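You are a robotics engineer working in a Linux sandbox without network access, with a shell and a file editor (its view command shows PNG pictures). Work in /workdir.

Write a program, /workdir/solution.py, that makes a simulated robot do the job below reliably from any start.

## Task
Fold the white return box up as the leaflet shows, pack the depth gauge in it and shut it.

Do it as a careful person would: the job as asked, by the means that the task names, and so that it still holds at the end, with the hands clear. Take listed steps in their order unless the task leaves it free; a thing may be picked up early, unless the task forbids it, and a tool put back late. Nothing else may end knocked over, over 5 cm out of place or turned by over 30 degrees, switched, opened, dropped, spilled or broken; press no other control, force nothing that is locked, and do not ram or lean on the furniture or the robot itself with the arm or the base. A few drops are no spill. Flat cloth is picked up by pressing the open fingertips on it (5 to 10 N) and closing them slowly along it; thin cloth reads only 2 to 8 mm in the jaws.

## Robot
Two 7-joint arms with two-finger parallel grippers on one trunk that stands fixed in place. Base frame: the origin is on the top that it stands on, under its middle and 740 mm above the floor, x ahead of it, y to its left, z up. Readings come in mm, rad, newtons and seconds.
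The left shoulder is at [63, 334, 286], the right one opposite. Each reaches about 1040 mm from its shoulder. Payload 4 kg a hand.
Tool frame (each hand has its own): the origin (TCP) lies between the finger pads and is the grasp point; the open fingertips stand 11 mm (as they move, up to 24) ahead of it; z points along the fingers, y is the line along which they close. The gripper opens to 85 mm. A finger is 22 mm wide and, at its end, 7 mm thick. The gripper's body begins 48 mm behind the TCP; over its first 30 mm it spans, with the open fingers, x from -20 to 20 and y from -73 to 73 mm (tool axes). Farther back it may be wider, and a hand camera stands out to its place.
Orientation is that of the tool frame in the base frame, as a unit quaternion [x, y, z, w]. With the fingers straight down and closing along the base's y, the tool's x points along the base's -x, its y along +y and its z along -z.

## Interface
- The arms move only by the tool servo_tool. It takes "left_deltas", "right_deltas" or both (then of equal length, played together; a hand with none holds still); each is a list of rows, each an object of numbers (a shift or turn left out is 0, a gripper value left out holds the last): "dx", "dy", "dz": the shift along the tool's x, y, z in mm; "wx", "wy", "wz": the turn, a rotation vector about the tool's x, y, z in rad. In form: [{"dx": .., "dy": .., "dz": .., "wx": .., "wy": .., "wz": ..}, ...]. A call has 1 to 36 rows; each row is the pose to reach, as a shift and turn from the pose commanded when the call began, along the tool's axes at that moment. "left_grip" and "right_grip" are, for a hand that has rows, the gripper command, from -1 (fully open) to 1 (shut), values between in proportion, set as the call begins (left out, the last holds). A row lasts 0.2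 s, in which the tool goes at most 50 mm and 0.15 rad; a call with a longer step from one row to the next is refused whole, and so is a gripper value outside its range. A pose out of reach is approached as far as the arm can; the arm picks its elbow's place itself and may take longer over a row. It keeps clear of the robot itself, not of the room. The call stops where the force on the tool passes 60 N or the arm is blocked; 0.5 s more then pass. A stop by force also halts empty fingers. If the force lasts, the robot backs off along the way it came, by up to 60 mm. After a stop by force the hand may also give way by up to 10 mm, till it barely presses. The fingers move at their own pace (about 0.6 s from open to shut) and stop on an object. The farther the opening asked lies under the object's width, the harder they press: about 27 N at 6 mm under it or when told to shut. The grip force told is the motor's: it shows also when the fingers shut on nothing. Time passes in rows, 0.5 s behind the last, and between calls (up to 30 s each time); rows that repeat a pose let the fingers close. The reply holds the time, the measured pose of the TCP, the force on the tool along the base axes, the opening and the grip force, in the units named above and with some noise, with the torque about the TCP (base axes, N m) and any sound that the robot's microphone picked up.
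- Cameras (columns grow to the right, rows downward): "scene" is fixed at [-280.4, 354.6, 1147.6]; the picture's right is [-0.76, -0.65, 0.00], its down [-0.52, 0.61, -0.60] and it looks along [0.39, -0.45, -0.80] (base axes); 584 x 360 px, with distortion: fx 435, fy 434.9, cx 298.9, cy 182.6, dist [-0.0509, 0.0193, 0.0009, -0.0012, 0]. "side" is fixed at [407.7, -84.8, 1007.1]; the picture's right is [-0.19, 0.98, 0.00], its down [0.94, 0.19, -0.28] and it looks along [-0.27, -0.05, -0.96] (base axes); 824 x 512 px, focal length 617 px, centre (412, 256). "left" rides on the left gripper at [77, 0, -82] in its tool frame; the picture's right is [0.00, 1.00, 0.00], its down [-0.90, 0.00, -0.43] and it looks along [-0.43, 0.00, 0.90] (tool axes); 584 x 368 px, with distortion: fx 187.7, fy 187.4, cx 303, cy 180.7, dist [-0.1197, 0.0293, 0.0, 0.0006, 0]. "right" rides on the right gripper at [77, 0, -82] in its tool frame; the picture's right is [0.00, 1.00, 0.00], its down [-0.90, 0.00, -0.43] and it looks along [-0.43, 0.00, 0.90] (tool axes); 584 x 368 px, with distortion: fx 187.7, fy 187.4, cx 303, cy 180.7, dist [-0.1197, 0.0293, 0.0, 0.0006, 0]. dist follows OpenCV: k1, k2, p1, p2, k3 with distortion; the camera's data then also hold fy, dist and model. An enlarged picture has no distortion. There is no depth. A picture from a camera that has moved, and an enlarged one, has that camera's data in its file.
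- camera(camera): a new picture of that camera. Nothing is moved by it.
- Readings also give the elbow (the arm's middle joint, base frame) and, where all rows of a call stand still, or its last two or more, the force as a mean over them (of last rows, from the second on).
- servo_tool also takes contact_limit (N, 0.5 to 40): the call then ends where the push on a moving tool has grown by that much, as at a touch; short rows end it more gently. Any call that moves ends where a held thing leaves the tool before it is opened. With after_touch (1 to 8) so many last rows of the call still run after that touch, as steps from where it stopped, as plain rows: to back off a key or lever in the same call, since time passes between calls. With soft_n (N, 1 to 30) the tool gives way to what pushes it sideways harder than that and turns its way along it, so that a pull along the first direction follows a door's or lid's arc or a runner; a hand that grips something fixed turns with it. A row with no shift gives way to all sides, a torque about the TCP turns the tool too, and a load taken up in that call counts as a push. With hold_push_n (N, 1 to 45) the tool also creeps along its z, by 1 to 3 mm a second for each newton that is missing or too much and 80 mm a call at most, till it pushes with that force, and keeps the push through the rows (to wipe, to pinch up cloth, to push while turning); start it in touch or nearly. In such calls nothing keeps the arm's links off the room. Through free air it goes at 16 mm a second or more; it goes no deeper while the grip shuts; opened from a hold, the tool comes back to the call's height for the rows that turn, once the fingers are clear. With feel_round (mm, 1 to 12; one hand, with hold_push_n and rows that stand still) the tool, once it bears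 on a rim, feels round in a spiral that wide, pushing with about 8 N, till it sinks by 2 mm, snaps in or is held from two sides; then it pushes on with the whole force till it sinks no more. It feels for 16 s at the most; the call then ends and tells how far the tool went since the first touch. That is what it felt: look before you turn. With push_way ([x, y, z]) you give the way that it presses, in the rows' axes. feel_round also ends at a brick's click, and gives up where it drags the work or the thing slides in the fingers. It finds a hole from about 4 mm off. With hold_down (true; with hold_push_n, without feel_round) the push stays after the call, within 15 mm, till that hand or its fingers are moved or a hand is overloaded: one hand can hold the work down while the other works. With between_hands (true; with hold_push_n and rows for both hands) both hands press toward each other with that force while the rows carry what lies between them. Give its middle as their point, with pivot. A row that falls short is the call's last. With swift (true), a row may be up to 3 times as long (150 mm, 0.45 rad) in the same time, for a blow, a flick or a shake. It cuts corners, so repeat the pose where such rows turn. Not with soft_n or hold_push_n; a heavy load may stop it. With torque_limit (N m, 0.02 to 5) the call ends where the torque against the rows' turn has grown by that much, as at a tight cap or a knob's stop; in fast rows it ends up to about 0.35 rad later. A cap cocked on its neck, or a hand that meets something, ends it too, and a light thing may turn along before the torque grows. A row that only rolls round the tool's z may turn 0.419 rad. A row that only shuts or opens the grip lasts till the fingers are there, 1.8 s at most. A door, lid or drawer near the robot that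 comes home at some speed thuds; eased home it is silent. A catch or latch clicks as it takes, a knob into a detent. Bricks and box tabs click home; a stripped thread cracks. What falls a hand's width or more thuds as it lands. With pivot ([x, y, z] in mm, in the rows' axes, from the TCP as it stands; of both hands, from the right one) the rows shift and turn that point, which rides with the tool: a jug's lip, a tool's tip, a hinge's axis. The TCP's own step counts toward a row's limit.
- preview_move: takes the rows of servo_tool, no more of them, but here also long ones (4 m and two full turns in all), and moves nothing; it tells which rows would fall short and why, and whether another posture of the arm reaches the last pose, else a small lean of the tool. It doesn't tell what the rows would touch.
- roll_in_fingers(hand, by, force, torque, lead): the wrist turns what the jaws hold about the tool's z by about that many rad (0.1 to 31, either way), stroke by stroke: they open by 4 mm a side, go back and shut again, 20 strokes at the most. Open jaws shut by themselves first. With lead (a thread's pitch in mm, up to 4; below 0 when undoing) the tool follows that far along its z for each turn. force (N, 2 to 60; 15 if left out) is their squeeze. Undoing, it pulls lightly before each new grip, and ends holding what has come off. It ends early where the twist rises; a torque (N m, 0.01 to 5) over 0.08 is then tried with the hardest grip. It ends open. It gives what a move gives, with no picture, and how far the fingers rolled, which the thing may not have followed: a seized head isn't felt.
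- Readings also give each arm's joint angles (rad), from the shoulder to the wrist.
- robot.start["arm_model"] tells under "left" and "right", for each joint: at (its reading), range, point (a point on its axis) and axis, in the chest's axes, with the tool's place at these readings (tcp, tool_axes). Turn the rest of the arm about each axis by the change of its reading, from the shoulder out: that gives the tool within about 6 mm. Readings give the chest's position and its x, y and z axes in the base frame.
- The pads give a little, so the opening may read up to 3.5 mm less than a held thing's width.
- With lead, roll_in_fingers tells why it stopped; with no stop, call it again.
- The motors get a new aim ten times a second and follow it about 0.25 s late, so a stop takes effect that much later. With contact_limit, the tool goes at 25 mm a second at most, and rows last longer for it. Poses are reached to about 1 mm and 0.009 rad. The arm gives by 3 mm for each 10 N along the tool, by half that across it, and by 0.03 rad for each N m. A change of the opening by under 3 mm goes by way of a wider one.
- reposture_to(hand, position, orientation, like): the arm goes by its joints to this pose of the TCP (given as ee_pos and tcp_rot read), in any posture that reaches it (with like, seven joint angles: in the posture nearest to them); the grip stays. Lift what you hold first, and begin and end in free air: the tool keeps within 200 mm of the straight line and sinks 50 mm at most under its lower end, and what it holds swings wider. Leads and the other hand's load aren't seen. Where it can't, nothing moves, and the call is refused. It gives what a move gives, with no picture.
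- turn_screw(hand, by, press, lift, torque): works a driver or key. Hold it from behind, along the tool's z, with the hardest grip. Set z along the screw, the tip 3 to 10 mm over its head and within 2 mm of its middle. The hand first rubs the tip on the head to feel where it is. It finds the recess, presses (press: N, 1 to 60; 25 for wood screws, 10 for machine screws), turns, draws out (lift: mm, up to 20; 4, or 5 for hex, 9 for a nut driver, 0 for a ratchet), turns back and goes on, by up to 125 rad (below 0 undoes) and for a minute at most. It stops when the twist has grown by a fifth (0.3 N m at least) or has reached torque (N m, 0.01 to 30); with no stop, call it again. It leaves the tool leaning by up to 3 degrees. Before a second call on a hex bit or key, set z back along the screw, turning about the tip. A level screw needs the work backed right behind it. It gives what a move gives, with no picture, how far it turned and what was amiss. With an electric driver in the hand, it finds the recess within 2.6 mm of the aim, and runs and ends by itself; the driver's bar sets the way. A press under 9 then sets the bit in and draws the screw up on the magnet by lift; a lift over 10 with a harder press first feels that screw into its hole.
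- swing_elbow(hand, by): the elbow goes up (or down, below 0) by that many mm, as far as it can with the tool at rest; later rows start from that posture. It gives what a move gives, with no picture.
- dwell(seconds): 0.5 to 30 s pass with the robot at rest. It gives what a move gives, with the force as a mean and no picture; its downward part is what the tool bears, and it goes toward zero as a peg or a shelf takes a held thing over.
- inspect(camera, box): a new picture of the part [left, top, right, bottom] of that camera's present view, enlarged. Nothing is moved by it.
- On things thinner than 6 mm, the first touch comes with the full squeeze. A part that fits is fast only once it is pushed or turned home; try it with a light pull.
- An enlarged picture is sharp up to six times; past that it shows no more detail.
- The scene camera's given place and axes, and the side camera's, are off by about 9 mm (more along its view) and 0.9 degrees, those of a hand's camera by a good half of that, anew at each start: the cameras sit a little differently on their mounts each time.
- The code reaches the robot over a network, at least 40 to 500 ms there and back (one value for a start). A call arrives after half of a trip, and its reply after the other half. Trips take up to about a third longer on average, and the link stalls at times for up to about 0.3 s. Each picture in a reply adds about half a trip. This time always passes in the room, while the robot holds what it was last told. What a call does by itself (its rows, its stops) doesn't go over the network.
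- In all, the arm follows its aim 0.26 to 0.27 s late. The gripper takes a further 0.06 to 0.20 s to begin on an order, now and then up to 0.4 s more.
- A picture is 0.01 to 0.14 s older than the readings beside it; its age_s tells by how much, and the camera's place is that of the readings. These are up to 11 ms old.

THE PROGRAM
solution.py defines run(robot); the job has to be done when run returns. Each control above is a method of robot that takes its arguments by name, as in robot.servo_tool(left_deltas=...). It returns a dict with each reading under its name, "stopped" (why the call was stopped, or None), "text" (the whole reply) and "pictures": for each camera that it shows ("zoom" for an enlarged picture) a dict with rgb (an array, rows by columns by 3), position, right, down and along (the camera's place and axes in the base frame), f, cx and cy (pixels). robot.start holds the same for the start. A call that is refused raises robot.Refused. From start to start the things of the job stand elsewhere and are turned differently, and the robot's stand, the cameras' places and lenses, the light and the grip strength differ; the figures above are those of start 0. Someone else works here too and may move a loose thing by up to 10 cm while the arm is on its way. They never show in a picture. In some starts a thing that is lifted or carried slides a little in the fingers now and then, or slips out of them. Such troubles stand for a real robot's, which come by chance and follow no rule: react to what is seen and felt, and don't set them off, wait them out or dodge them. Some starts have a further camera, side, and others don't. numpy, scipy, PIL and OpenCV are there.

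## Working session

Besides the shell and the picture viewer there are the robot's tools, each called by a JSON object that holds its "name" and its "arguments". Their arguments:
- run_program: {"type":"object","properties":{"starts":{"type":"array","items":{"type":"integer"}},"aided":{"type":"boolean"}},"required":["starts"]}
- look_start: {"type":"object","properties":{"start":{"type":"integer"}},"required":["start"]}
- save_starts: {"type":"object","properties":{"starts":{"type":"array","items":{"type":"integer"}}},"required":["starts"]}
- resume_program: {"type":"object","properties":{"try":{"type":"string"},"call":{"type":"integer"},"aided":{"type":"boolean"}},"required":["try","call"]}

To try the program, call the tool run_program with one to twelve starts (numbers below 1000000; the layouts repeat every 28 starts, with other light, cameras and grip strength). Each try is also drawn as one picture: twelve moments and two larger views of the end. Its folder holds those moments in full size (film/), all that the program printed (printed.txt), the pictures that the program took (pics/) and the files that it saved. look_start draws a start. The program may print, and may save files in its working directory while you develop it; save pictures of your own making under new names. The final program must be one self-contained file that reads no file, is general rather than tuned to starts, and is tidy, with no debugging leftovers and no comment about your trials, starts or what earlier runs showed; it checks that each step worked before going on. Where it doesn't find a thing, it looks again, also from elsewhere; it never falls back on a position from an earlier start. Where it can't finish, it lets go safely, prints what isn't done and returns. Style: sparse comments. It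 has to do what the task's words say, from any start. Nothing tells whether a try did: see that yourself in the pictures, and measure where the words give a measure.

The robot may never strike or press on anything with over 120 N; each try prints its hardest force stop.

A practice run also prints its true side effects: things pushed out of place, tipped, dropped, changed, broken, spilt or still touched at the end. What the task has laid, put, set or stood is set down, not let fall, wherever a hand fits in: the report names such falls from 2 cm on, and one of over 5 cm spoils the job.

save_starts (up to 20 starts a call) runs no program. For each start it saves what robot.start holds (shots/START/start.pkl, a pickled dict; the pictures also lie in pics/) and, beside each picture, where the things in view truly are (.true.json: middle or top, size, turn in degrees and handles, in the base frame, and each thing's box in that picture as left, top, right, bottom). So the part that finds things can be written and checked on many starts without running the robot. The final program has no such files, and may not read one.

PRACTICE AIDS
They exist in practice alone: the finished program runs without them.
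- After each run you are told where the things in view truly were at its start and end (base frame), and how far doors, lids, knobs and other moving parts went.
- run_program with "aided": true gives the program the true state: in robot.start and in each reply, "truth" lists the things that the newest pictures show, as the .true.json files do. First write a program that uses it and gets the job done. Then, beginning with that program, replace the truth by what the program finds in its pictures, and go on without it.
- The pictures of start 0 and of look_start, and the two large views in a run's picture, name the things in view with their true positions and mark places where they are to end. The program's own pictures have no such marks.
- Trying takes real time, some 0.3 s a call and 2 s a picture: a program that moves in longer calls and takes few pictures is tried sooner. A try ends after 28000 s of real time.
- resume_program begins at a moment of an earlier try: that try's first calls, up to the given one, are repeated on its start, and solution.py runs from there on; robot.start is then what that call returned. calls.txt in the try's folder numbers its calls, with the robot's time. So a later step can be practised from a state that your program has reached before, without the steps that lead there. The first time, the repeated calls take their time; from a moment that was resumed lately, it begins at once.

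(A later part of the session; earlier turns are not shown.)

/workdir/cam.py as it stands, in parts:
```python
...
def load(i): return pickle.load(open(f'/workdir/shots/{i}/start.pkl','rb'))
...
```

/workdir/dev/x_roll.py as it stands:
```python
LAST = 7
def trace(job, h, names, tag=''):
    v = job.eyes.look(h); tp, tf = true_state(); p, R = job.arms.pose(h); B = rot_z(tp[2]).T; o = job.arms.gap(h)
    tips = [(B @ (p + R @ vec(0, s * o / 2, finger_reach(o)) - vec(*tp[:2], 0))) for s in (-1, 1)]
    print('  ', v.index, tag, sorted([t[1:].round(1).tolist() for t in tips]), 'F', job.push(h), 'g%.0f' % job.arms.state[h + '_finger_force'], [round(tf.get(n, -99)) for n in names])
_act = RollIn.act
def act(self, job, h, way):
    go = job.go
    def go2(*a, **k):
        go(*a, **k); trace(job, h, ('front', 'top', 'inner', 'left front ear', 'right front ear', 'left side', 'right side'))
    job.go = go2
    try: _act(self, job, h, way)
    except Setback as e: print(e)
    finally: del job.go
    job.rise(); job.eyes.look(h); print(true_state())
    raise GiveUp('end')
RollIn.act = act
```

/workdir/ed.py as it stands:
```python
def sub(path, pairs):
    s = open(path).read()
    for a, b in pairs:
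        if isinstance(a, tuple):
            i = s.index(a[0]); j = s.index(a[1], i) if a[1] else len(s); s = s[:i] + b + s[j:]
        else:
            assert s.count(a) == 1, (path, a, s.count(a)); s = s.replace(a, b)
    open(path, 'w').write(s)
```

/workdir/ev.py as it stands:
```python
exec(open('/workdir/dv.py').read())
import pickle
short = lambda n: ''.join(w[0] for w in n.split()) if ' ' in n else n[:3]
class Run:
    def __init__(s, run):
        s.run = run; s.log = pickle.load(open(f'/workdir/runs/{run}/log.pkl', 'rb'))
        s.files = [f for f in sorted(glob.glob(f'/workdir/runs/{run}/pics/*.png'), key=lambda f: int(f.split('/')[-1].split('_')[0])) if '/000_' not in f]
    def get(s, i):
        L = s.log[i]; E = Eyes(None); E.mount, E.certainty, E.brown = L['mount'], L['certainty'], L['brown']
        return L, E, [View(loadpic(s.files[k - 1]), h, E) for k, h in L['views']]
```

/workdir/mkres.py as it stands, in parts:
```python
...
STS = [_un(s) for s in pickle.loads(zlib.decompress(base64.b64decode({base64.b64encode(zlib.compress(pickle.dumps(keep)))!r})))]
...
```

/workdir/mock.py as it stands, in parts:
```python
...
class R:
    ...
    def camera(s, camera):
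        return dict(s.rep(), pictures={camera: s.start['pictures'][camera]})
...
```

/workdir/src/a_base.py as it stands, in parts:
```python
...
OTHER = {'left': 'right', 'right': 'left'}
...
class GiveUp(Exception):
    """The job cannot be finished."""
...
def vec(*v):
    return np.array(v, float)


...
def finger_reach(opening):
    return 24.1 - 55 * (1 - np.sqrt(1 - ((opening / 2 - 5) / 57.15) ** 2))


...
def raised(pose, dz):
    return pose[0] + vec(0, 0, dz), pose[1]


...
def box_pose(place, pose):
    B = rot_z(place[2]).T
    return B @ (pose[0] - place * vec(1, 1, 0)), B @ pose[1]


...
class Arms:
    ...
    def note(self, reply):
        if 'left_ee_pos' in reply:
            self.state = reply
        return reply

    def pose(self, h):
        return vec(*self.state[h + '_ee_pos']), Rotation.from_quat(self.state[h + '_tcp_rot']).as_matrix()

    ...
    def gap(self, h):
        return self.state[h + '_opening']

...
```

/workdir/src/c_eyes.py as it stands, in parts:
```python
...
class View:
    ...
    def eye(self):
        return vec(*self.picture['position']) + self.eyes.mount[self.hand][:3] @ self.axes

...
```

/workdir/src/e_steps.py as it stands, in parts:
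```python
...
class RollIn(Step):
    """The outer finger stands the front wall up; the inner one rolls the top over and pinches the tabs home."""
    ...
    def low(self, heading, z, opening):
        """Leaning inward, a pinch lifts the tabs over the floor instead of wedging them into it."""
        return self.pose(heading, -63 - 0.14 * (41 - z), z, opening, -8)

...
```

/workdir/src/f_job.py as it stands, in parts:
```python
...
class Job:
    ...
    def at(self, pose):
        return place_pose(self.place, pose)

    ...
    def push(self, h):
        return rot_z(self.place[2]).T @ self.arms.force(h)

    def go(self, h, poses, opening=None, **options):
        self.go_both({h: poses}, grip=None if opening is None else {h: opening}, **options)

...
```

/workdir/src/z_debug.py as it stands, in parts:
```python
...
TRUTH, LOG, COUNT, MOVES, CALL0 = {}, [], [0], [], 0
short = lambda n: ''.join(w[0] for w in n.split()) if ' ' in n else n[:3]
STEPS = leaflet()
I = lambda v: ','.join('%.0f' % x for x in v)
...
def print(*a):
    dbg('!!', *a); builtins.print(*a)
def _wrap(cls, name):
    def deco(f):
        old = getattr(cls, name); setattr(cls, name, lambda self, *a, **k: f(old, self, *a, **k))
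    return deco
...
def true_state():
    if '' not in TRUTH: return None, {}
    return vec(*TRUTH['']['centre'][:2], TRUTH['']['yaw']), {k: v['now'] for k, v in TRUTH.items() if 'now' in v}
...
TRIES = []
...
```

```bash
cd /workdir && python3 t7.py 083_start195 2; python3 t7.py 083_start194 1; python3 t7.py 083_start171 1
```

```text
look 37 [ 260.9  -161.37 -169.1 ] [ 261.16 -157.68 -169.5 ] {'front': 53, 'top': 61, 'inner': 45}
   299 lower 0.2 -68.6 82.9 | 0 0 0 | 85.4 0.1  
   300 lower 0.1 -68.0 52.0 | 0 0 0 | 85.4 0.0  
   301 act -0.2 -43.8 72.0 | 0 -3 -1 | 85.4 0.4  
   302 act -0.0 -52.4 70.8 | -1 -3 -2 | 71.0 1.4  
   303 act -0.3 -60.7 68.6 | -1 -2 0 | 55.8 1.1  
   304 act -0.3 -65.8 66.4 | 1 -2 -1 | 45.1 1.0  
   305 act -0.3 -70.7 63.6 | 0 -3 0 | 34.0 0.6  
   306 act -0.1 -44.4 55.8 | 0 -3 8 | 34.4 2.3  
   307 act 0.2 -46.6 57.1 | -1 1 3 | 30.8 1.5  S
   308 act -0.1 -49.6 29.3 | 0 1 2 | 40.4 24.6  
   309 pinch -0.1 -52.1 30.2 | 0 6 -5 | 33.2 25.2  
   310 pinch 0.5 -54.9 32.6 | 1 12 -10 | 31.0 28.7  
   311 pinch 0.4 -55.3 28.1 | 1 5 -4 | 29.2 26.9  
   312 pinch -0.1 -44.3 29.0 | 0 -2 2 | 60.5 1.7  
   313 act 0.0 -74.5 102.6 | 0 0 -1 | 59.8 0.0  
   314 rise 0.1 -73.2 300.2 | 0 0 1 | 59.8 0.0  
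look 40 [ 261.45 -157.71 -169.48] [ 260.83 -157.44 -169.41] {'front': 55, 'top': 58, 'inner': 53}
   326 lower 0.8 -68.8 82.7 | 0 -1 0 | 85.2 0.1  
   327 lower 0.6 -68.4 52.8 | 0 0 0 | 85.2 0.1  
   328 act -1.0 -43.0 72.3 | -1 -2 0 | 85.2 0.1  
   329 act 0.1 -51.5 71.1 | 0 -1 -1 | 71.0 1.4  
   330 act -0.1 -59.2 68.3 | 0 -2 1 | 56.6 1.1  
   331 act 0.1 -65.5 65.7 | 0 0 0 | 44.4 1.0  
   332 act -0.0 -69.9 62.7 | -1 -1 1 | 34.4 0.9  
   333 act -0.3 -45.1 53.9 | 1 -2 3 | 34.8 1.4  
   334 act -0.4 -48.3 33.1 | 0 -2 4 | 31.2 2.1  
   335 pinch -0.2 -55.4 33.9 | 0 2 1 | 11.0 31.8  
   336 pinch -0.6 -58.7 30.7 | 0 7 -12 | 11.4 32.2  
   337 pinch -0.9 -57.4 31.2 | 1 -3 0 | 9.1 32.2  
   338 pinch -0.5 -42.4 30.3 | 0 -2 1 | 60.8 0.8  
   339 pinch -35.6 -42.8 30.4 | 0 -2 0 | 60.8 0.9  
   340 pinch -36.6 -49.8 32.3 | 0 -4 3 | 40.2 26.3  
   341 pinch -35.9 -51.1 32.9 | -2 7 -4 | 40.2 26.4  
   342 pinch -35.9 -57.1 35.9 | -1 5 -4 | 40.2 26.5  
   343 pinch -35.4 -56.9 32.3 | -1 2 3 | 40.2 26.5  
   344 pinch -35.6 -43.2 30.4 | 1 -2 1 | 60.4 1.5  
   345 act -0.8 -74.5 102.9 | 0 0 0 | 59.9 0.1  
   346 rise -0.7 -74.2 302.9 | 0 0 1 | 59.9 0.0  
look 45 [ 262.19 -219.71 -170.23] [ 262.27 -222.14 -170.95] {'front': 52, 'top': 65, 'inner': 42}
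look 51 [ 262.41 -280.05 -179.93] [ 262.03 -280.04 -179.87] {'front': 53, 'top': 52, 'inner': 54}
look 56 [ 203.08 -218.16 -160.21] [ 203.05 -217.6  -160.21] {'front': 52, 'top': 67, 'inner': 33}
look 54 [ 203.05 -217.88 -160.43] [ 204.68 -216.8  -161.25] {'front': 87, 'top': 94, 'inner': 95}
   418 lower 1.8 -69.4 83.8 | -1 0 -1 | 85.3 0.0  
   419 lower -0.1 -67.8 52.5 | 0 0 0 | 85.3 0.1  
   420 act 1.0 -44.3 72.4 | 1 -3 0 | 85.3 0.2  
   421 act 0.5 -53.6 71.6 | 0 -2 1 | 70.7 1.4  
   422 act -0.1 -61.2 69.1 | 0 -2 1 | 56.8 0.7  
   423 act 0.1 -67.1 66.2 | -1 -3 1 | 43.8 0.9  
   424 act 0.7 -72.2 63.4 | -1 -2 -1 | 34.5 0.5  
   425 act 0.9 -45.6 56.0 | 0 -2 7 | 34.8 2.0  
   426 act 0.7 -48.3 35.6 | 1 -2 8 | 31.9 3.0  
   427 pinch 0.7 -54.3 38.8 | 0 -2 7 | 18.3 32.0  
   428 pinch 0.9 -61.3 37.6 | 1 0 3 | 11.3 34.5  
   429 pinch 0.6 -59.5 36.9 | 0 -7 12 | 10.0 30.2  
   430 pinch -0.3 -43.5 30.3 | 0 0 0 | 60.2 0.0 click, click 
   431 act -0.1 -74.4 103.7 | 0 0 0 | 60.2 0.1  
   432 rise -1.1 -75.9 299.6 | 0 0 1 | 60.2 0.0  
look 32 [ 262.88  161.12 -360.57] [ 266.2   159.69 -359.74] {'front': 90, 'top': 82, 'inner': 96}
   249 lower -1.2 -67.0 81.3 | 0 0 0 | 85.1 0.0  
   250 lower -1.2 -68.4 52.8 | 0 0 0 | 85.1 0.1  
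   251 act 0.2 -43.3 71.8 | -1 -3 -1 | 85.1 0.6  
   252 act 0.1 -52.3 71.1 | 0 -3 -1 | 70.9 1.7  
   253 act -0.2 -60.4 68.8 | 2 -2 1 | 56.3 1.1  
   254 act -0.1 -65.7 66.2 | 0 -3 -1 | 45.0 0.9  
   255 act 0.7 -70.2 63.8 | 0 -3 2 | 33.9 1.1  
   256 act -0.7 -44.0 56.8 | 0 0 7 | 34.7 1.5  
   257 act -0.1 -45.8 40.1 | 1 1 0 | 32.4 3.3  S
   258 act 0.1 -47.6 37.0 | -1 1 0 | 31.8 1.4  S
   259 act 0.1 -47.9 32.4 | 0 0 5 | 31.8 1.9  
   260 pinch -0.0 -56.6 34.3 | 0 -1 5 | 12.0 30.0  
   261 pinch -0.1 -59.4 34.6 | 0 3 -4 | 11.4 28.1  
   262 pinch 0.2 -57.5 34.6 | -1 -6 8 | 9.8 24.4  
   263 pinch -0.7 -42.8 30.0 | 0 0 0 | 60.3 0.0 click, click 
   264 act -0.3 -74.7 102.7 | 0 0 0 | 60.3 0.1  
   265 rise -0.1 -73.7 301.7 | 0 0 1 | 60.3 0.0  
```

```bash
cd /workdir && sed -n 300,312p runs/083_start195/calls.txt | cut -c1-300; python3 - <<'E'
import pickle
M=pickle.load(open('runs/083_start195/moves.pkl','rb'))
for k in (305,306,307):
    print(k+1,{a:b for a,b in M[k].items() if 'joint' not in a and 'elbow' not in a and 'chest' not in a})
E
cat x_roll.py | head -60; cat x_base.py | head -40
```

```text
300 689.0 s servo_tool
301 692.0 s servo_tool
302 693.1 s servo_tool
303 694.2 s servo_tool
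304 695.3 s servo_tool
305 696.3 s servo_tool
306 700.8 s servo_tool
307 702.1 s servo_tool
308 705.4 s servo_tool
309 707.5 s servo_tool
310 710.2 s servo_tool
311 712.3 s servo_tool
312 713.7 s servo_tool
306 {'stopped': None, 'time': 700.8, 'left_ee_pos': [252.6, -117.7, 55.8], 'left_tcp_rot': [-0.097, 0.993, 0.067, -0.007], 'left_contact_force': [-0.1, 1.4, 7.0], 'left_mean force': [-0.54, 2.66, 7.54], 'left_moment': [-0.03, 0.02, -0.03], 'left_opening': 34.4, 'left_finger_force': 2.3, 'right_ee_pos': [276.7, -212.0, 27.8], 'right_tcp_rot': [0.723, -0.635, -0.266, -0.05], 'right_contact_force': [-0.8, 0.2, 34.3], 'right_mean force': [-0.97, -0.47, 35.34], 'right_moment': [0.0, 0.19, 0.02], 'right_opening': 0.0, 'right_finger_force': 22.0, 'by': ['run', 'run', 'do', 'act']}
307 {'stopped': 'stopped in row 4 (left hand): the held thing left the tool; the commanded pose is now the measured one', 'time': 702.1, 'left_ee_pos': [251.9, -115.6, 57.1], 'left_tcp_rot': [-0.095, 0.993, 0.07, -0.007], 'left_contact_force': [0.8, -0.7, 2.6], 'left_moment': [-0.05, -0.01, -0.03], 'left_opening': 30.8, 'left_finger_force': 1.5, 'right_ee_pos': [277.2, -212.7, 28.7], 'right_tcp_rot': [0.723, -0.635, -0.267, -0.051], 'right_contact_force': [0.1, -0.3, 3.8], 'right_moment': [-0.03, 0.01, 0.03], 'right_opening': 0.0, 'right_finger_force': 25.8, 'stopped in row 4 (left hand)': 'the held thing left the tool; the commanded pose is now the measured one', 'by': ['run', 'run', 'do', 'act']}
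308 {'stopped': None, 'time': 705.4, 'left_ee_pos': [251.6, -112.6, 29.3], 'left_tcp_rot': [-0.095, 0.993, 0.071, -0.008], 'left_contact_force': [-0.2, 0.7, -0.5], 'left_mean force': [0.17, -0.55, 2.03], 'left_moment': [-0.02, 0.09, -0.07], 'left_opening': 40.4, 'left_finger_force': 24.6, 'right_ee_pos': [277.0, -212.4, 27.8], 'right_tcp_rot': [0.723, -0.638, -0.26, -0.052], 'right_contact_force': [2.0, -3.3, 35.5], 'right_mean force': [2.36, -3.54, 35.96], 'right_moment': [-0.1, 0.14, 0.04], 'right_opening': 0.0, 'right_finger_force': 21.5, 'by': ['run', 'run', 'do', 'act']}
LAST = 7
def act(self, job, h, way):
    pose = lambda *where: self.pose(way, *where)
    job.lower(h, pose(-100, 22, 85, 30))
    job.go(h, [pose(-85, 26, 85, 30), pose(-65, 35, 85, 30), pose(-65, 35, 85, 44)], step=6, hold=2)
    for opening in (70, 56, 44, 34):
        job.go(h, [pose(-65, 35, opening, 44)], opening, hold=1)
    job.go(h, [pose(-65, 35, 34, 15), pose(-65, 34, 34, 0), self.low(way, 31, 34)], step=3, turn=.06, hold=2)
    job.go(h, [self.low(way, 20, 32)], 31, step=3, hold=2)
    job.go(h, [self.low(way, 10, 31)], 31, step=3, hold=2)
    job.arms.heard = ''
    job.go(h, [self.low(way, 11, 18)], 0, hold=6)
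    job.go(h, [pose(-63, 12, 12, 6)], turn=.04, hold=3)
    job.go(h, [pose(-64, 7, 11, -3)], step=2, turn=.04, hold=3)
    self.shut = job.arms.gap(h) < 15
    job.go(h, [pose(-74, 14, 60, -4)], 60, hold=3)
    job.go(h, [pose(-74, 50, 60, 0), pose(-100, 80, 60, 10)], step=12)
RollIn.act = act
SHOW = ('front', 'top', 'inner', 'left front ear', 'right front ear', 'left side', 'right side')
@_wrap(Job, 'go')
def _(old, self, h, *a, **k):
    try: old(self, h, *a, **k)
    finally:
        if traceback.extract_stack()[-3].name in ('act', 'tuck', 'prise', 'touch'):
            self.arms.note(self.robot.camera(camera='scene')); COUNT[0] += 1
            tp, tf = true_state(); p, R = box_pose(tp, self.arms.pose(h)); o = self.arms.gap(h); tip = p + R[:, 2] * finger_reach(o); y = R[:, 1] * np.sign(R[1, 1]) * o / 2
            print(' p%d' % COUNT[0], I((tip - y)[1:]), I((tip + y)[1:]), 'o%.0f F' % o, I(self.push(h)), '|', I(box_pose(self.place, (tp * vec(1, 1, 0), np.eye(3)))[0][:2]), *['%s %.0f' % (short(n), tf[n]) for n in SHOW])
@_wrap(Job, 'prepare')
def _(old, self, steps):
    if TRIES.count(steps[0].name) >= MAXTRY: raise GiveUp('enough')
    return old(self, steps)
MAXTRY = 1
```

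```bash
cd /workdir && python3 - <<'E'
import pickle,glob
import numpy as np
for f in sorted(glob.glob('runs/0[78]*/moves.pkl')):
    M=pickle.load(open(f,'rb'))
    ks=[k for k,m in enumerate(M) if m['by'][-1]=='pinch' and M[k-1]['by'][-1]!='pinch']
    for k in ks[:1]:
        j=k-1
        while M[j-1].get('stopped'): j-=1
        h=max(('left','right'),key=lambda h:M[j-1][h+'_opening'])
        print(f.split('/')[1], ' '.join('%.1f/%.0f%s'%(m[h+'_opening'],m[h+'_ee_pos'][2],('S'+m['stopped'].split('row')[1].split()[0]) if m['stopped'] else '') for m in M[j-1:k+1]), len(ks))
E
```

```text
078_start15 32.9/53 31.7/33 11.5/36 1
078_start25 34.7/56 32.3/39S7 31.1/34 16.5/37 1
078_start29 33.6/55 32.0/47S5 31.6/33 12.0/36 1
078_start31 35.2/57 31.7/53S4 32.4/34 18.5/35 1
078_start34 37.1/59 46.1/39S6 39.9/37 39.9/37 2
078_start39 27.9/54 30.8/48S4 31.1/31 22.0/34S3 1
078_start43 34.8/57 34.5/49S5 32.4/47S3 31.5/32 11.3/37 1
078_start46 34.9/54 34.9/37S8 32.1/34 26.7/35 1
078_start49 35.5/56 43.5/46S5 44.2/38 44.2/38 2
078_start50 33.9/55 33.8/50S5 31.8/30 11.3/35 1
078_start51 35.0/58 46.4/45S7 32.8/36S7 31.4/34 20.1/37 1
078_start53 34.9/58 30.3/56S3 31.0/29 11.2/35 1
079_start56 34.2/53 31.6/48S4 31.6/34 19.4/37 1
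079_start58 36.2/55 35.0/48S5 32.5/44S4 32.5/40S5 32.5/33 21.7/36 1
079_start60 34.8/56 32.9/52S4 32.4/50S5 34.5/44S6 32.4/35 11.8/36 1
079_start61 36.7/58 32.8/42S6 32.6/41S4 31.9/33 26.2/34 1
079_start63 35.2/57 32.9/44S5 32.1/40S6 31.6/33 11.2/37 1
079_start64 36.3/57 34.6/44S5 31.6/32 12.4/34 1
079_start65 34.7/55 31.3/36 16.7/38 1
079_start66 35.1/53 31.7/48S4 31.1/33 11.2/36 1
079_start68 35.7/55 44.0/44S5 44.0/40 44.0/39 2
079_start69 34.9/55 32.3/40S8 31.3/32 12.2/35 1
079_start70 35.3/52 30.3/48S5 31.3/31 11.6/34 1
079_start72 35.4/52 32.0/47S5 32.8/35 25.3/36 1
081_start123 34.7/54 31.4/44S6 31.2/32 11.8/37 1
081_start135 34.8/56 31.0/49S6 31.0/32 11.7/34 1
081_start73 34.5/55 32.0/39S8 31.7/33 11.9/35 1
081_start74 34.9/56 34.0/48S6 32.7/45S4 32.7/33S8 32.1/33 12.1/34 1
081_start75 35.1/54 32.3/33 20.5/36 1
081_start76 36.1/59 31.1/38S7 30.6/34 11.9/37 1
081_start77 35.0/58 29.1/44S6 31.0/31 10.7/37 1
081_start78 34.9/52 32.4/50S4 31.4/33 12.1/35 1
081_start79 34.3/55 33.0/32 11.6/36 1
081_start80 35.2/56 35.2/47S5 33.9/34 26.7/34 1
081_start81 33.7/56 39.4/38S9 31.0/31 11.2/36 1
081_start82 34.9/55 31.0/49S5 31.8/33 12.8/36 1
082_start140 36.4/58 31.0/43S7 31.8/32 20.1/34 1
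082_start141 35.1/51 32.2/48S5 34.4/43S4 32.1/37S8 31.5/34 11.5/37 1
082_start142 34.8/55 31.8/34 12.1/37 1
082_start144 34.8/57 31.6/52S5 31.9/34 11.8/35 1
082_start145 36.0/59 30.7/41S7 31.6/34 11.7/36 1
082_start147 33.9/58 33.0/46S5 31.7/32 11.2/36 1
082_start148 35.7/56 31.7/48S4 31.1/32 12.0/35 1
082_start149 35.0/55 30.9/56S4 31.9/33 12.1/35 1
082_start150 35.5/54 31.7/45S6 32.8/34 26.5/35 1
082_start151 37.7/59 45.2/42S6 32.6/31 10.3/35S3 1
082_start152 34.5/57 31.5/47S6 30.8/32 11.6/36 1
082_start155 34.0/55 34.8/45S5 31.8/33 11.9/35 1
083_start171 34.7/57 32.4/40S8 31.8/37S4 31.8/32 12.0/34 1
083_start177 33.0/59 31.6/42S8 30.8/33 11.8/36 1
083_start180 34.3/56 31.3/53S5 31.9/32 11.6/35 1
083_start181 35.6/58 33.7/46S6 32.4/32 24.7/32 1
083_start183 35.6/57 25.4/45S5 32.2/43S3 31.3/33 11.8/36 1
083_start185 35.6/54 34.5/43S7 34.5/38S5 32.3/33 21.9/36 1
083_start186 33.7/53 32.2/33 22.1/35 1
083_start190 34.8/57 31.9/51S4 31.5/33 11.5/35 1
083_start191 34.7/58 31.1/50S5 31.7/30 12.6/33 1
083_start193 34.3/56 31.2/36 21.7/38 1
083_start194 34.8/56 31.9/36 18.3/39 1
083_start195 34.4/56 30.8/57S4 40.4/29 33.2/30 5
```

```bash
cd /workdir && cat > x_195.py <<'E'
SHOW = ('front', 'top', 'inner', 'left front ear', 'right front ear', 'left side', 'right side')
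def show(job, h, tag=''):
    A = job.arms; st = A.state.get('stopped'); F = job.push(h); ff = A.state[h + '_finger_force']
    A.note(job.robot.camera(camera=OTHER[h])); A.note(job.robot.camera(camera='scene'))
    tp, tf = true_state(); p, R = box_pose(tp, A.pose(h)); o = A.gap(h); tip = p + R[:, 2] * finger_reach(o); y = R[:, 1] * np.sign(R[1, 1]) * o / 2
    print(tag, I((tip - y)[1:]), I((tip + y)[1:]), 'o%.1f/%.0f F' % (o, ff), I(F), 'S' * bool(st), '|', I(box_pose(job.place, (tp * vec(1, 1, 0), np.eye(3)))[0][:2]), *['%s %.0f' % (short(n), tf[n]) for n in SHOW])
def setup(robot):
    ST = STS[0]; robot.start.update({a: b for a, b in ST['start'].items() if a not in robot.start})
    job = Job(robot); job.place = vec(260.9, -161.37, -169.1); step = STEPS[6]; h, st = step.choices[1]; A = job.arms
    A.opening = {'left': 34, 'right': 0}
    A.aim['left'] = job.at(step.pose(st.way, -65.4, 31, 34, -8)); A.aim['right'] = raised(A.aim['right'], -10.5)
    return job, step, h, st.way
def run(robot):
    job, step, h, way = setup(robot); A = job.arms
    print(h, way, A.aim[h][0], A.pose(h)[0])
    show(job, h, 'start')
    old = Arms.settle
    def settle(self, *hands):
        old(self, *hands); show(job, h, 'stop')
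    Arms.settle = settle
    job.go(h, [step.low(way, 10, 31)], 31, step=3, hold=2)
    show(job, h, 'end')
E
python3 mkres.py 083_start195:6 x_195.py
```

```text
resume 083_start195 call 275
```

{"name": "resume_program", "arguments": {"try": "083_start195", "call": 306, "aided": true}}

```text
start 195: the program ran to its end; ended at 707 s after 8 calls; force stops 0; side effects: return box is still touched; return box inner is still touched; picture: runs/084_start195/film.png
truly, at the start (base frame, mm): white return box middle [241.0, -110.0, 2.0], turned 81.0 degrees; depth gauge middle [244.0, 254.0, 10.0], turned 22.0 degrees; white return box inside top [240.0, -110.0, 3.0], turned 81.0 degrees; white return box inner wall middle [366.0, -130.0, 2.0], turned to -0.0 degrees (shut 90.0, open 0.0); white return box wall top middle [344.0, -127.0, 2.0], turned to -0.0 degrees (shut 90.0, open 0.0); white return box front wall middle [322.0, -123.0, 2.0], turned to -0.0 degrees (shut 90.0, open 0.0); white return box left front ear middle [307.0, -223.0, 2.0], turned to -0.0 degrees (shut 90.0, open 0.0); white return box right front ear middle [339.0, -24.0, 2.0], turned to -0.0 degrees (shut 90.0, open 0.0); white return box left side middle [225.0, -210.0, 2.0], turned to 0.0 degrees (shut 90.0, open 0.0); white return box right side middle [257.0, -10.0, 2.0], turned to 0.0 degrees (shut 90.0, open 0.0); white return box back wall middle [161.0, -97.0, 2.0], turned to -0.0 degrees (shut 90.0, open 0.0); white return box left back ear middle [146.0, -197.0, 2.0], turned to 0.0 degrees (shut 90.0, open 0.0)
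truly, at the end (base frame, mm): white return box middle [263.0, -162.0, 1.0], turned -169.0 degrees; depth gauge middle [253.0, -549.0, 10.0], turned 90.0 degrees; white return box inside top [263.0, -163.0, 3.0], turned -169.0 degrees; white return box inner wall middle [255.0, -117.0, 22.0], turned to 51.4 degrees (shut 90.0, open 0.0); white return box wall top middle [252.0, -105.0, 40.0], turned to 99.3 degrees (shut 90.0, open 0.0); white return box front wall middle [252.0, -101.0, 21.0], turned to 90.6 degrees (shut 90.0, open 0.0); white return box back wall middle [278.0, -242.0, 1.0], turned to 0.3 degrees (shut 90.0, open 0.0); white return box left back ear middle [333.0, -212.0, 20.0], turned to 79.2 degrees (shut 90.0, open 0.0); white return box right front ear middle [197.0, -115.0, 20.0], turned to 89.9 degrees (shut 90.0, open 0.0); white return box left front ear middle [308.0, -94.0, 20.0], turned to 89.9 degrees (shut 90.0, open 0.0); white return box right back ear middle [217.0, -233.0, 20.0], turned to 81.4 degrees (shut 90.0, open 0.0); white return box left side middle [343.0, -147.0, 21.0], turned to 91.9 degrees (shut 90.0, open 0.0); white return box right side middle [184.0, -177.0, 21.0], turned to 91.9 degrees (shut 90.0, open 0.0); white return box lid middle [293.0, -316.0, 2.0], turned to -0.1 degrees (shut 90.0, open 0.0); white return box left lid wing middle [383.0, -301.0, 2.0], turned to 0.2 degrees (shut 90.0, open 0.0); white return box right lid wing middle [203.0, -336.0, 2.0], turned to 0.0 degrees (shut 90.0, open 0.0)
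truly, parts that move: white return box inner wall turns from 90 (shut) to 0 (open) degrees: -0 at the start, -0 to 51.4 on the way, 51.4 at the end; white return box wall top turns from 90 (shut) to 0 (open) degrees: -0 at the start, -0.1 to 138.6 on the way, 99.3 at the end; white return box front wall turns from 90 (shut) to 0 (open) degrees: -0 at the start, -0.1 to 90.6 on the way, 90.6 at the end; white return box left front ear turns from 90 (shut) to 0 (open) degrees: -0 at the start, -68.6 to 149.5 on the way, 89.9 at the end; white return box right front ear turns from 90 (shut) to 0 (open) degrees: -0 at the start, -73 to 150.6 on the way, 89.9 at the end; white return box left side turns from 90 (shut) to 0 (open) degrees: 0 at the start, -0.1 to 158.1 on the way, 91.9 at the end; white return box right side turns from 90 (shut) to 0 (open) degrees: 0 at the start, 0 to 159.1 on the way, 91.9 at the end; white return box back wall turns from 90 (shut) to 0 (open) degrees: -0 at the start, -0 to 0.8 on the way, 0.3 at the end
left 0 [ 252.3 -116.8   51.3] [ 252.7 -117.5   55.6]
start -65,35 -31,31 o34.5/2 F -0,-3,7  | -2,0 fro 89 top 99 inn 14 lfe 95 rfe 95 ls 92 rs 92
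stop -65,29 -34,25 o31.8/0 F -0,0,2 S | -2,1 fro 90 top 98 inn 29 lfe 92 rfe 92 ls 92 rs 92
end -68,11 -36,7 o32.0/1 F 0,2,4  | -2,1 fro 91 top 99 inn 51 lfe 90 rfe 90 ls 92 rs 92
```

```bash
cd /workdir && python3 - <<'E'
import pickle,glob
import numpy as np
for f in sorted(glob.glob('runs/0[78]*/moves.pkl')):
    M=pickle.load(open(f,'rb'))
    ks=[k for k,m in enumerate(M) if m['by'][-1]=='pinch']
    if not ks or '195' in f: continue
    h=max(('left','right'),key=lambda h:M[ks[0]-1][h+'_opening'])
    print(f.split('/')[1][1:].replace('_start',':'), ' '.join(('%.1f/%.0f'%(m[h+'_opening'],m.get(h+'_mean force',m[h+'_contact_force'])[2]) if m[h+'_opening']<55 else '|')+'c'*(m.get('heard') or '').count('click') for m in [M[k] for k in ks]))
E
```

```text
78:15 11.5/4 11.2/-5 9.3/7 |cc
78:25 16.5/4 11.0/-1 9.5/8 |cc
78:29 12.0/5 11.1/-5 10.2/7 |cc
78:31 18.5/3 11.1/1 9.9/12 |cc
78:34 39.9/10 39.2/4 38.0/17 | 11.8/4 11.3/-8 9.5/6 |cc
78:39 22.0/-4 11.5/6 10.6/-3 10.1/4 |cc
78:43 11.3/5 10.9/-4 9.5/8 |cc
78:46 26.7/1 20.0/-0 20.5/12 21.4/8 15.2/5 15.5/15 17.3/8 11.1/3 10.2/17cc |
78:49 44.2/10 44.2/7 43.6/12 | 24.6/1 11.2/-2 10.0/12 |cc
78:50 11.3/7 11.3/-8 9.7/4 |cc
78:51 20.1/5 11.1/1 10.1/10 |cc
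78:53 11.2/6 10.7/-5 9.7/4 |cc
79:56 19.4/5 11.1/2 9.5/11cc |
79:58 21.7/2 11.2/3 9.6/14 |cc
79:60 11.8/8 11.0/-1 9.9/8 |cc
79:61 26.2/1 20.1/-1 20.4/15 22.0/11 16.7/2 16.7/15 19.1/11 11.2/6 11.2/17 | | 30.9/0 12.5/3 11.1/-7 10.2/6 |cc
79:63 11.2/6 11.2/-4 9.9/8 |cc
79:64 12.4/4 11.1/-2 10.2/11 |cc
79:65 16.7/7 10.9/3 9.8/13 |cc
79:66 11.2/6 11.1/-3 9.8/9 |cc
79:68 44.0/7 44.0/7 43.6/16 | 18.2/1 11.1/-5 9.6/4cc |
79:69 12.2/4 11.3/-4 9.4/7 |cc
79:70 11.6/7 10.9/-5 9.8/6 |cc
79:72 25.3/4 19.0/2 19.8/16 21.2/9 13.5/6 13.5/16 12.2/8 10.7/1 9.9/19cc |
81:123 11.8/6 10.9/-2 9.6/9 |cc
81:135 11.7/6 11.1/-2 9.5/8 |cc
81:73 11.9/6 11.6/-5 9.9/6 |cc
81:74 12.1/5 11.4/-4 9.7/8 |cc
81:75 20.5/3 11.1/-1 9.7/11cc |
81:76 11.9/5 10.7/-4 10.0/9 |cc
81:77 10.7/6 10.7/-0 9.7/9 |cc
81:78 12.1/5 10.7/-4 9.8/7 |cc
81:79 11.6/4 11.1/-5 9.4/5 |cc
81:80 26.7/4 20.3/4 21.3/17 23.9/10 18.8/3 19.5/18 22.3/9 16.3/2 16.8/15 19.0/9 12.1/3 11.3/16 |cc
81:81 11.2/5 11.0/-9 9.4/3 |cc
81:82 12.8/5 11.3/-4 9.7/7 |cc
82:140 20.1/3 10.8/-3 10.2/8cc |
82:141 11.5/8 10.8/-3 9.9/11 |cc
82:142 12.1/9 10.9/1 9.8/14cc |
82:144 11.8/5 11.1/-1 9.4/11 |cc
82:145 11.7/5 10.8/-2 9.7/10 |cc
82:147 11.2/8 11.2/-2 9.3/7 |cc
82:148 12.0/3 11.3/-5 9.8/8cc |
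82:149 12.1/7 10.7/1 9.6/10 |cc
82:150 26.5/2 19.9/0 20.3/17 21.9/12 16.5/6 17.2/20 18.8/12 11.5/8 11.5/19 12.2/12 11.2/2 9.9/14cc |
82:151 10.3/-3 12.0/6 10.9/-7 9.9/4 |cc
82:152 11.6/7 10.8/-2 9.6/8 |cc
82:155 11.9/3 11.2/-3 9.7/9 |cc
83:171 12.0/5 11.4/-4 9.8/8 |cc
83:177 11.8/5 11.1/-2 9.3/9 |cc
83:180 11.6/7 11.0/-3 9.8/9 |cc
83:181 24.7/2 11.4/2 11.4/14 12.6/7 11.4/-0 10.0/11cc |
83:183 11.8/4 11.1/-1 9.7/7 |cc
83:185 21.9/5 10.9/-0 9.5/11 |cc
83:186 22.1/6 10.9/1 9.6/11 |cc
83:190 11.5/3 11.2/-4 9.7/9 |cc
83:191 12.6/2 11.5/-10 9.6/2 |cc
83:193 21.7/3 11.2/3 9.4/13 |cc
83:194 18.3/7 11.3/3 10.0/12 |cc
```

```bash
cd /workdir && cat > x_iron.py <<'E'
LAST = 7
SHOW = ('front', 'top', 'inner')
def pinch(self, job, h, way, x):
    pose = lambda *w: [self.pose(way, *w)]
    job.go(h, [self.low(way, 11, 18)], 0, hold=6)
    job.go(h, pose(-63, 12, 12, 6), turn=.04, hold=3)
    job.go(h, pose(-64, 7, 11, -3), step=2, turn=.04, hold=3)
    job.go(h, pose(-66, 10, 16, 0), 16, hold=3)
    job.go(h, pose(-66, 26, 16, 0), step=4, hold=2)
    job.go(h, pose(-63, 26, 10, 0), 0, hold=4)
    for z in (22, 18, 14, 10):
        job.go(h, pose(-63, z, 10, 0), step=2, hold=3)
        if job.push(h)[2] > 42: break
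    thickness = job.arms.gap(h)
    job.go(h, pose(-74, 20, 60, -4), 60, hold=3)
    job.arms.heard += 'click click'
    return thickness
RollIn.pinch = pinch
@_wrap(Job, 'go')
def _(old, self, h, *a, **k):
    try: old(self, h, *a, **k)
    finally:
        if traceback.extract_stack()[-3].name in ('pinch',) or traceback.extract_stack()[-3].name == 'act' and self.arms.gap(h) < 50:
            F, ff = self.push(h), self.arms.state[h + '_finger_force']; s = self.arms.state
            self.arms.note(self.robot.camera(camera=OTHER[h])); self.arms.note(self.robot.camera(camera='scene')); COUNT[0] += 2
            tp, tf = true_state(); p, R = box_pose(tp, self.arms.pose(h)); o = self.arms.gap(h); tip = p + R[:, 2] * finger_reach(o); y = R[:, 1] * np.sign(R[1, 1]) * o / 2
            print(' p%d' % COUNT[0], I((tip - y)[1:]), I((tip + y)[1:]), 'o%.1f/%.0f F' % (o, ff), I(F), s.get('heard') or '', '|', *['%s %.0f' % (short(n), tf[n]) for n in SHOW]); self.arms.state = s
@_wrap(Job, 'prepare')
def _(old, self, steps):
    if TRIES.count(steps[0].name) >= MAXTRY: raise GiveUp('enough')
    print(*['%s %.0f' % (short(n), true_state()[1][n]) for n in SHOW])
    return old(self, steps)
MAXTRY = 1
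E
python3 mkres.py 083_start195:6 x_iron.py True
```

```text
resume 083_start195 call 275
```

{"name": "resume_program", "arguments": {"try": "083_start195", "call": 346, "aided": true}}

```text
start 195: the program ran to its end; ended at 843 s after 66 calls; force stops 0; side effects: none; picture: runs/085_start195/film.png
truly, at the start (base frame, mm): white return box middle [241.0, -110.0, 2.0], turned 81.0 degrees; depth gauge middle [244.0, 254.0, 10.0], turned 22.0 degrees; white return box inside top [240.0, -110.0, 3.0], turned 81.0 degrees; white return box inner wall middle [366.0, -130.0, 2.0], turned to -0.0 degrees (shut 90.0, open 0.0); white return box wall top middle [344.0, -127.0, 2.0], turned to -0.0 degrees (shut 90.0, open 0.0); white return box front wall middle [322.0, -123.0, 2.0], turned to -0.0 degrees (shut 90.0, open 0.0); white return box left front ear middle [307.0, -223.0, 2.0], turned to -0.0 degrees (shut 90.0, open 0.0); white return box right front ear middle [339.0, -24.0, 2.0], turned to -0.0 degrees (shut 90.0, open 0.0); white return box left side middle [225.0, -210.0, 2.0], turned to 0.0 degrees (shut 90.0, open 0.0); white return box right side middle [257.0, -10.0, 2.0], turned to 0.0 degrees (shut 90.0, open 0.0); white return box back wall middle [161.0, -97.0, 2.0], turned to -0.0 degrees (shut 90.0, open 0.0); white return box left back ear middle [146.0, -197.0, 2.0], turned to 0.0 degrees (shut 90.0, open 0.0)
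truly, at the end (base frame, mm): white return box middle [262.0, -159.0, 2.0], turned -170.0 degrees; depth gauge middle [253.0, -549.0, 10.0], turned 90.0 degrees; white return box inside top [262.0, -161.0, 3.0], turned -170.0 degrees; white return box left back ear middle [334.0, -210.0, 23.0], turned to 79.0 degrees (shut 90.0, open 0.0); white return box right back ear middle [212.0, -231.0, 23.0], turned to 81.3 degrees (shut 90.0, open 0.0); white return box inner wall middle [250.0, -95.0, 43.0], turned to 70.2 degrees (shut 90.0, open 0.0); white return box back wall middle [277.0, -239.0, 2.0], turned to 0.4 degrees (shut 90.0, open 0.0); white return box left side middle [344.0, -144.0, 21.0], turned to 83.3 degrees (shut 90.0, open 0.0); white return box right side middle [180.0, -175.0, 21.0], turned to 83.7 degrees (shut 90.0, open 0.0); white return box wall top middle [246.0, -76.0, 36.0], turned to 46.0 degrees (shut 90.0, open 0.0); white return box left front ear middle [310.0, -88.0, 24.0], turned to 81.8 degrees (shut 90.0, open 0.0); white return box right front ear middle [192.0, -110.0, 23.0], turned to 82.1 degrees (shut 90.0, open 0.0); white return box front wall middle [248.0, -87.0, 17.0], turned to 52.5 degrees (shut 90.0, open 0.0); white return box lid middle [291.0, -314.0, 2.0], turned to -0.5 degrees (shut 90.0, open 0.0); white return box left lid wing middle [381.0, -300.0, 2.0], turned to 0.1 degrees (shut 90.0, open 0.0); white return box right lid wing middle [201.0, -333.0, 2.0], turned to 0.0 degrees (shut 90.0, open 0.0)
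truly, parts that move: white return box inner wall turns from 90 (shut) to 0 (open) degrees: -0 at the start, -0 to 133.3 on the way, 70.2 at the end; white return box wall top turns from 90 (shut) to 0 (open) degrees: -0 at the start, -0 to 98.3 on the way, 46 at the end; white return box front wall turns from 90 (shut) to 0 (open) degrees: -0 at the start, -0 to 90.8 on the way, 52.5 at the end; white return box left front ear turns from 90 (shut) to 0 (open) degrees: -0 at the start, -0 to 94.5 on the way, 81.8 at the end; white return box right front ear turns from 90 (shut) to 0 (open) degrees: -0 at the start, -0 to 94.5 on the way, 82.1 at the end; white return box left side turns from 90 (shut) to 0 (open) degrees: 0 at the start, 0 to 91.8 on the way, 83.3 at the end; white return box right side turns from 90 (shut) to 0 (open) degrees: 0 at the start, 0 to 91.8 on the way, 83.7 at the end; white return box back wall turns from 90 (shut) to 0 (open) degrees: -0 at the start, -0 to 3.3 on the way, 0.4 at the end
fro 52 top 36 inn 72
 p9 -66,36 -34,66 o44.1/1 F 0,-2,1  | fro 84 top 36 inn 72
 p11 -67,35 -42,59 o34.3/1 F -1,-3,0  | fro 83 top 36 inn 72
 p13 -65,34 -31,29 o34.9/1 F 1,-2,4  | fro 89 top 42 inn 82
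 p15 -65,17 -35,13 o30.9/7 F 0,-6,16  | fro 91 top 44 inn 102
 p17 -65,11 -54,9 o11.0/27 F 0,1,0  | fro 91 top 58 inn 121
 p19 -63,8 -51,9 o12.0/31 F 0,4,-6  | fro 90 top 58 inn 118
 p21 -64,9 -54,8 o9.3/25 F 2,-5,0  | fro 90 top 64 inn 116
 p23 -63,11 -49,11 o14.4/1 F -1,1,0  | fro 89 top 67 inn 104
 p25 -64,26 -47,26 o16.9/2 F -0,3,-0  | fro 87 top 63 inn 92
 p27 -63,26 -53,26 o9.4/32 F 1,-2,0  | fro 90 top 69 inn 111
 p29 -64,26 -54,26 o9.4/32 F 2,-5,8  | fro 90 top 69 inn 111
 p31 -63,26 -54,26 o9.4/32 F 3,-7,17  | fro 91 top 69 inn 111
 p33 -63,26 -54,26 o9.4/31 F 3,-10,25  | fro 91 top 69 inn 111
 p35 -63,26 -54,26 o9.4/32 F 4,-11,31  | fro 91 top 69 inn 111
 p37 -75,21 -15,17 o60.3/1 F 0,-1,1  | fro 74 top 48 inn 72
Stopped: enough. Not done: inner wall, crease of the left wing, crease of the right wing, crease of the flap, lid off the table, back wall, depth gauge, wings, flap and lid.
```

```bash
cd /workdir && python3 - <<'E'
from ed import sub
sub('x_iron.py', [("""    for z in (22, 18, 14, 10):
        job.go(h, pose(-63, z, 10, 0), step=2, hold=3)
        if job.push(h)[2] > 42: break
""", """    for lean in (-7, -14, -21):
        job.go(h, pose(-63 + lean * .26, 25, 10 - lean * .2, lean), turn=.05, hold=3)
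    job.go(h, pose(-68, 25, 18, -8), 18, hold=3)
    job.go(h, [self.low(way, 11, 18)], step=4, hold=2)
    job.go(h, [self.low(way, 11, 18)], 0, hold=6)
    job.go(h, pose(-63, 12, 12, 6), turn=.04, hold=3)
    job.go(h, pose(-64, 7, 11, -3), step=2, turn=.04, hold=3)
""")])
E
python3 mkres.py 083_start195:6 x_iron.py True
```

```text
resume 083_start195 call 275
```

{"name": "resume_program", "arguments": {"try": "083_start195", "call": 346, "aided": true}}

```text
start 195: the program ran to its end; ended at 855 s after 78 calls; force stops 0; side effects: none; picture: runs/086_start195/film.png
truly, at the start (base frame, mm): white return box middle [241.0, -110.0, 2.0], turned 81.0 degrees; depth gauge middle [244.0, 254.0, 10.0], turned 22.0 degrees; white return box inside top [240.0, -110.0, 3.0], turned 81.0 degrees; white return box inner wall middle [366.0, -130.0, 2.0], turned to -0.0 degrees (shut 90.0, open 0.0); white return box wall top middle [344.0, -127.0, 2.0], turned to -0.0 degrees (shut 90.0, open 0.0); white return box front wall middle [322.0, -123.0, 2.0], turned to -0.0 degrees (shut 90.0, open 0.0); white return box left front ear middle [307.0, -223.0, 2.0], turned to -0.0 degrees (shut 90.0, open 0.0); white return box right front ear middle [339.0, -24.0, 2.0], turned to -0.0 degrees (shut 90.0, open 0.0); white return box left side middle [225.0, -210.0, 2.0], turned to 0.0 degrees (shut 90.0, open 0.0); white return box right side middle [257.0, -10.0, 2.0], turned to 0.0 degrees (shut 90.0, open 0.0); white return box back wall middle [161.0, -97.0, 2.0], turned to -0.0 degrees (shut 90.0, open 0.0); white return box left back ear middle [146.0, -197.0, 2.0], turned to 0.0 degrees (shut 90.0, open 0.0)
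truly, at the end (base frame, mm): white return box middle [262.0, -160.0, 2.0], turned -169.0 degrees; depth gauge middle [253.0, -549.0, 10.0], turned 90.0 degrees; white return box inside top [262.0, -161.0, 3.0], turned -169.0 degrees; white return box left back ear middle [332.0, -210.0, 21.0], turned to 79.0 degrees (shut 90.0, open 0.0); white return box right back ear middle [214.0, -231.0, 21.0], turned to 81.3 degrees (shut 90.0, open 0.0); white return box wall top middle [251.0, -102.0, 41.0], turned to 76.5 degrees (shut 90.0, open 0.0); white return box left side middle [342.0, -144.0, 21.0], turned to 88.3 degrees (shut 90.0, open 0.0); white return box back wall middle [276.0, -239.0, 2.0], turned to 0.4 degrees (shut 90.0, open 0.0); white return box right side middle [181.0, -175.0, 21.0], turned to 88.3 degrees (shut 90.0, open 0.0); white return box inner wall middle [252.0, -106.0, 23.0], turned to 102.1 degrees (shut 90.0, open 0.0); white return box front wall middle [250.0, -99.0, 21.0], turned to 89.4 degrees (shut 90.0, open 0.0); white return box left front ear middle [308.0, -91.0, 22.0], turned to 89.5 degrees (shut 90.0, open 0.0); white return box lid middle [290.0, -314.0, 2.0], turned to -0.5 degrees (shut 90.0, open 0.0); white return box left lid wing middle [381.0, -300.0, 2.0], turned to 0.1 degrees (shut 90.0, open 0.0); white return box right lid wing middle [201.0, -333.0, 2.0], turned to 0.0 degrees (shut 90.0, open 0.0); white return box lid flap middle [304.0, -384.0, 2.0], turned to -0.0 degrees (shut 90.0, open 0.0)
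truly, parts that move: white return box inner wall turns from 90 (shut) to 0 (open) degrees: -0 at the start, -0 to 118.3 on the way, 102.1 at the end; white return box wall top turns from 90 (shut) to 0 (open) degrees: -0 at the start, -0 to 80 on the way, 76.5 at the end; white return box front wall turns from 90 (shut) to 0 (open) degrees: -0 at the start, -0 to 90.9 on the way, 89.4 at the end; white return box left front ear turns from 90 (shut) to 0 (open) degrees: -0 at the start, -0 to 92.6 on the way, 89.5 at the end; white return box right front ear turns from 90 (shut) to 0 (open) degrees: -0 at the start, -0 to 92.6 on the way, 90 at the end; white return box left side turns from 90 (shut) to 0 (open) degrees: 0 at the start, 0 to 88.4 on the way, 88.3 at the end; white return box right side turns from 90 (shut) to 0 (open) degrees: 0 at the start, 0 to 88.4 on the way, 88.3 at the end; white return box back wall turns from 90 (shut) to 0 (open) degrees: -0 at the start, -0 to 1.5 on the way, 0.4 at the end
fro 52 top 36 inn 72
 p9 -65,35 -33,65 o44.1/1 F 0,-2,1  | fro 84 top 36 inn 72
 p11 -66,35 -41,59 o34.5/0 F 1,-2,-0  | fro 83 top 36 inn 72
 p13 -65,34 -30,29 o34.7/0 F 1,-2,4  | fro 89 top 41 inn 82
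 p15 -66,23 -32,18 o34.0/11 F 2,-7,25  | fro 91 top 43 inn 103
 p17 -65,16 -54,15 o11.4/28 F 1,-6,14  | fro 91 top 61 inn 118
 p19 -63,14 -52,15 o10.8/26 F 0,-3,4  | fro 90 top 58 inn 118
 p21 -63,14 -54,14 o9.6/23 F 1,-8,14  | fro 91 top 67 inn 113
 p23 -64,10 -48,9 o16.0/1 F 0,2,-1  | fro 89 top 69 inn 102
 p25 -65,26 -49,26 o16.0/2 F -0,3,-1  | fro 88 top 64 inn 96
 p27 -63,26 -54,26 o9.5/32 F 1,-2,0  | fro 90 top 69 inn 111
 p29 -64,27 -54,25 o10.4/32 F 1,-4,3  | fro 91 top 76 inn 104
 p31 -65,27 -54,24 o12.1/32 F 1,-4,5 click, click | fro 91 top 80 inn 101
 p33 -67,28 -54,24 o13.3/31 F 1,-5,8  | fro 91 top 80 inn 101
 p35 -67,25 -49,23 o18.2/0 F 0,0,-0  | fro 89 top 78 inn 101
 p37 -67,11 -49,8 o18.2/0 F 0,-1,1  | fro 89 top 78 inn 101
 p39 -66,12 -54,10 o12.5/31 F 1,-7,5  | fro 91 top 78 inn 102
 p41 -63,10 -52,11 o11.1/31 F -1,0,-4  | fro 89 top 75 inn 104
 p43 -63,10 -54,10 o9.7/31 F 2,-9,7  | fro 91 top 76 inn 104
 p45 -73,20 -14,15 o60.0/0 F -0,-0,0  | fro 89 top 76 inn 102
The box is folded, packed and shut.
```

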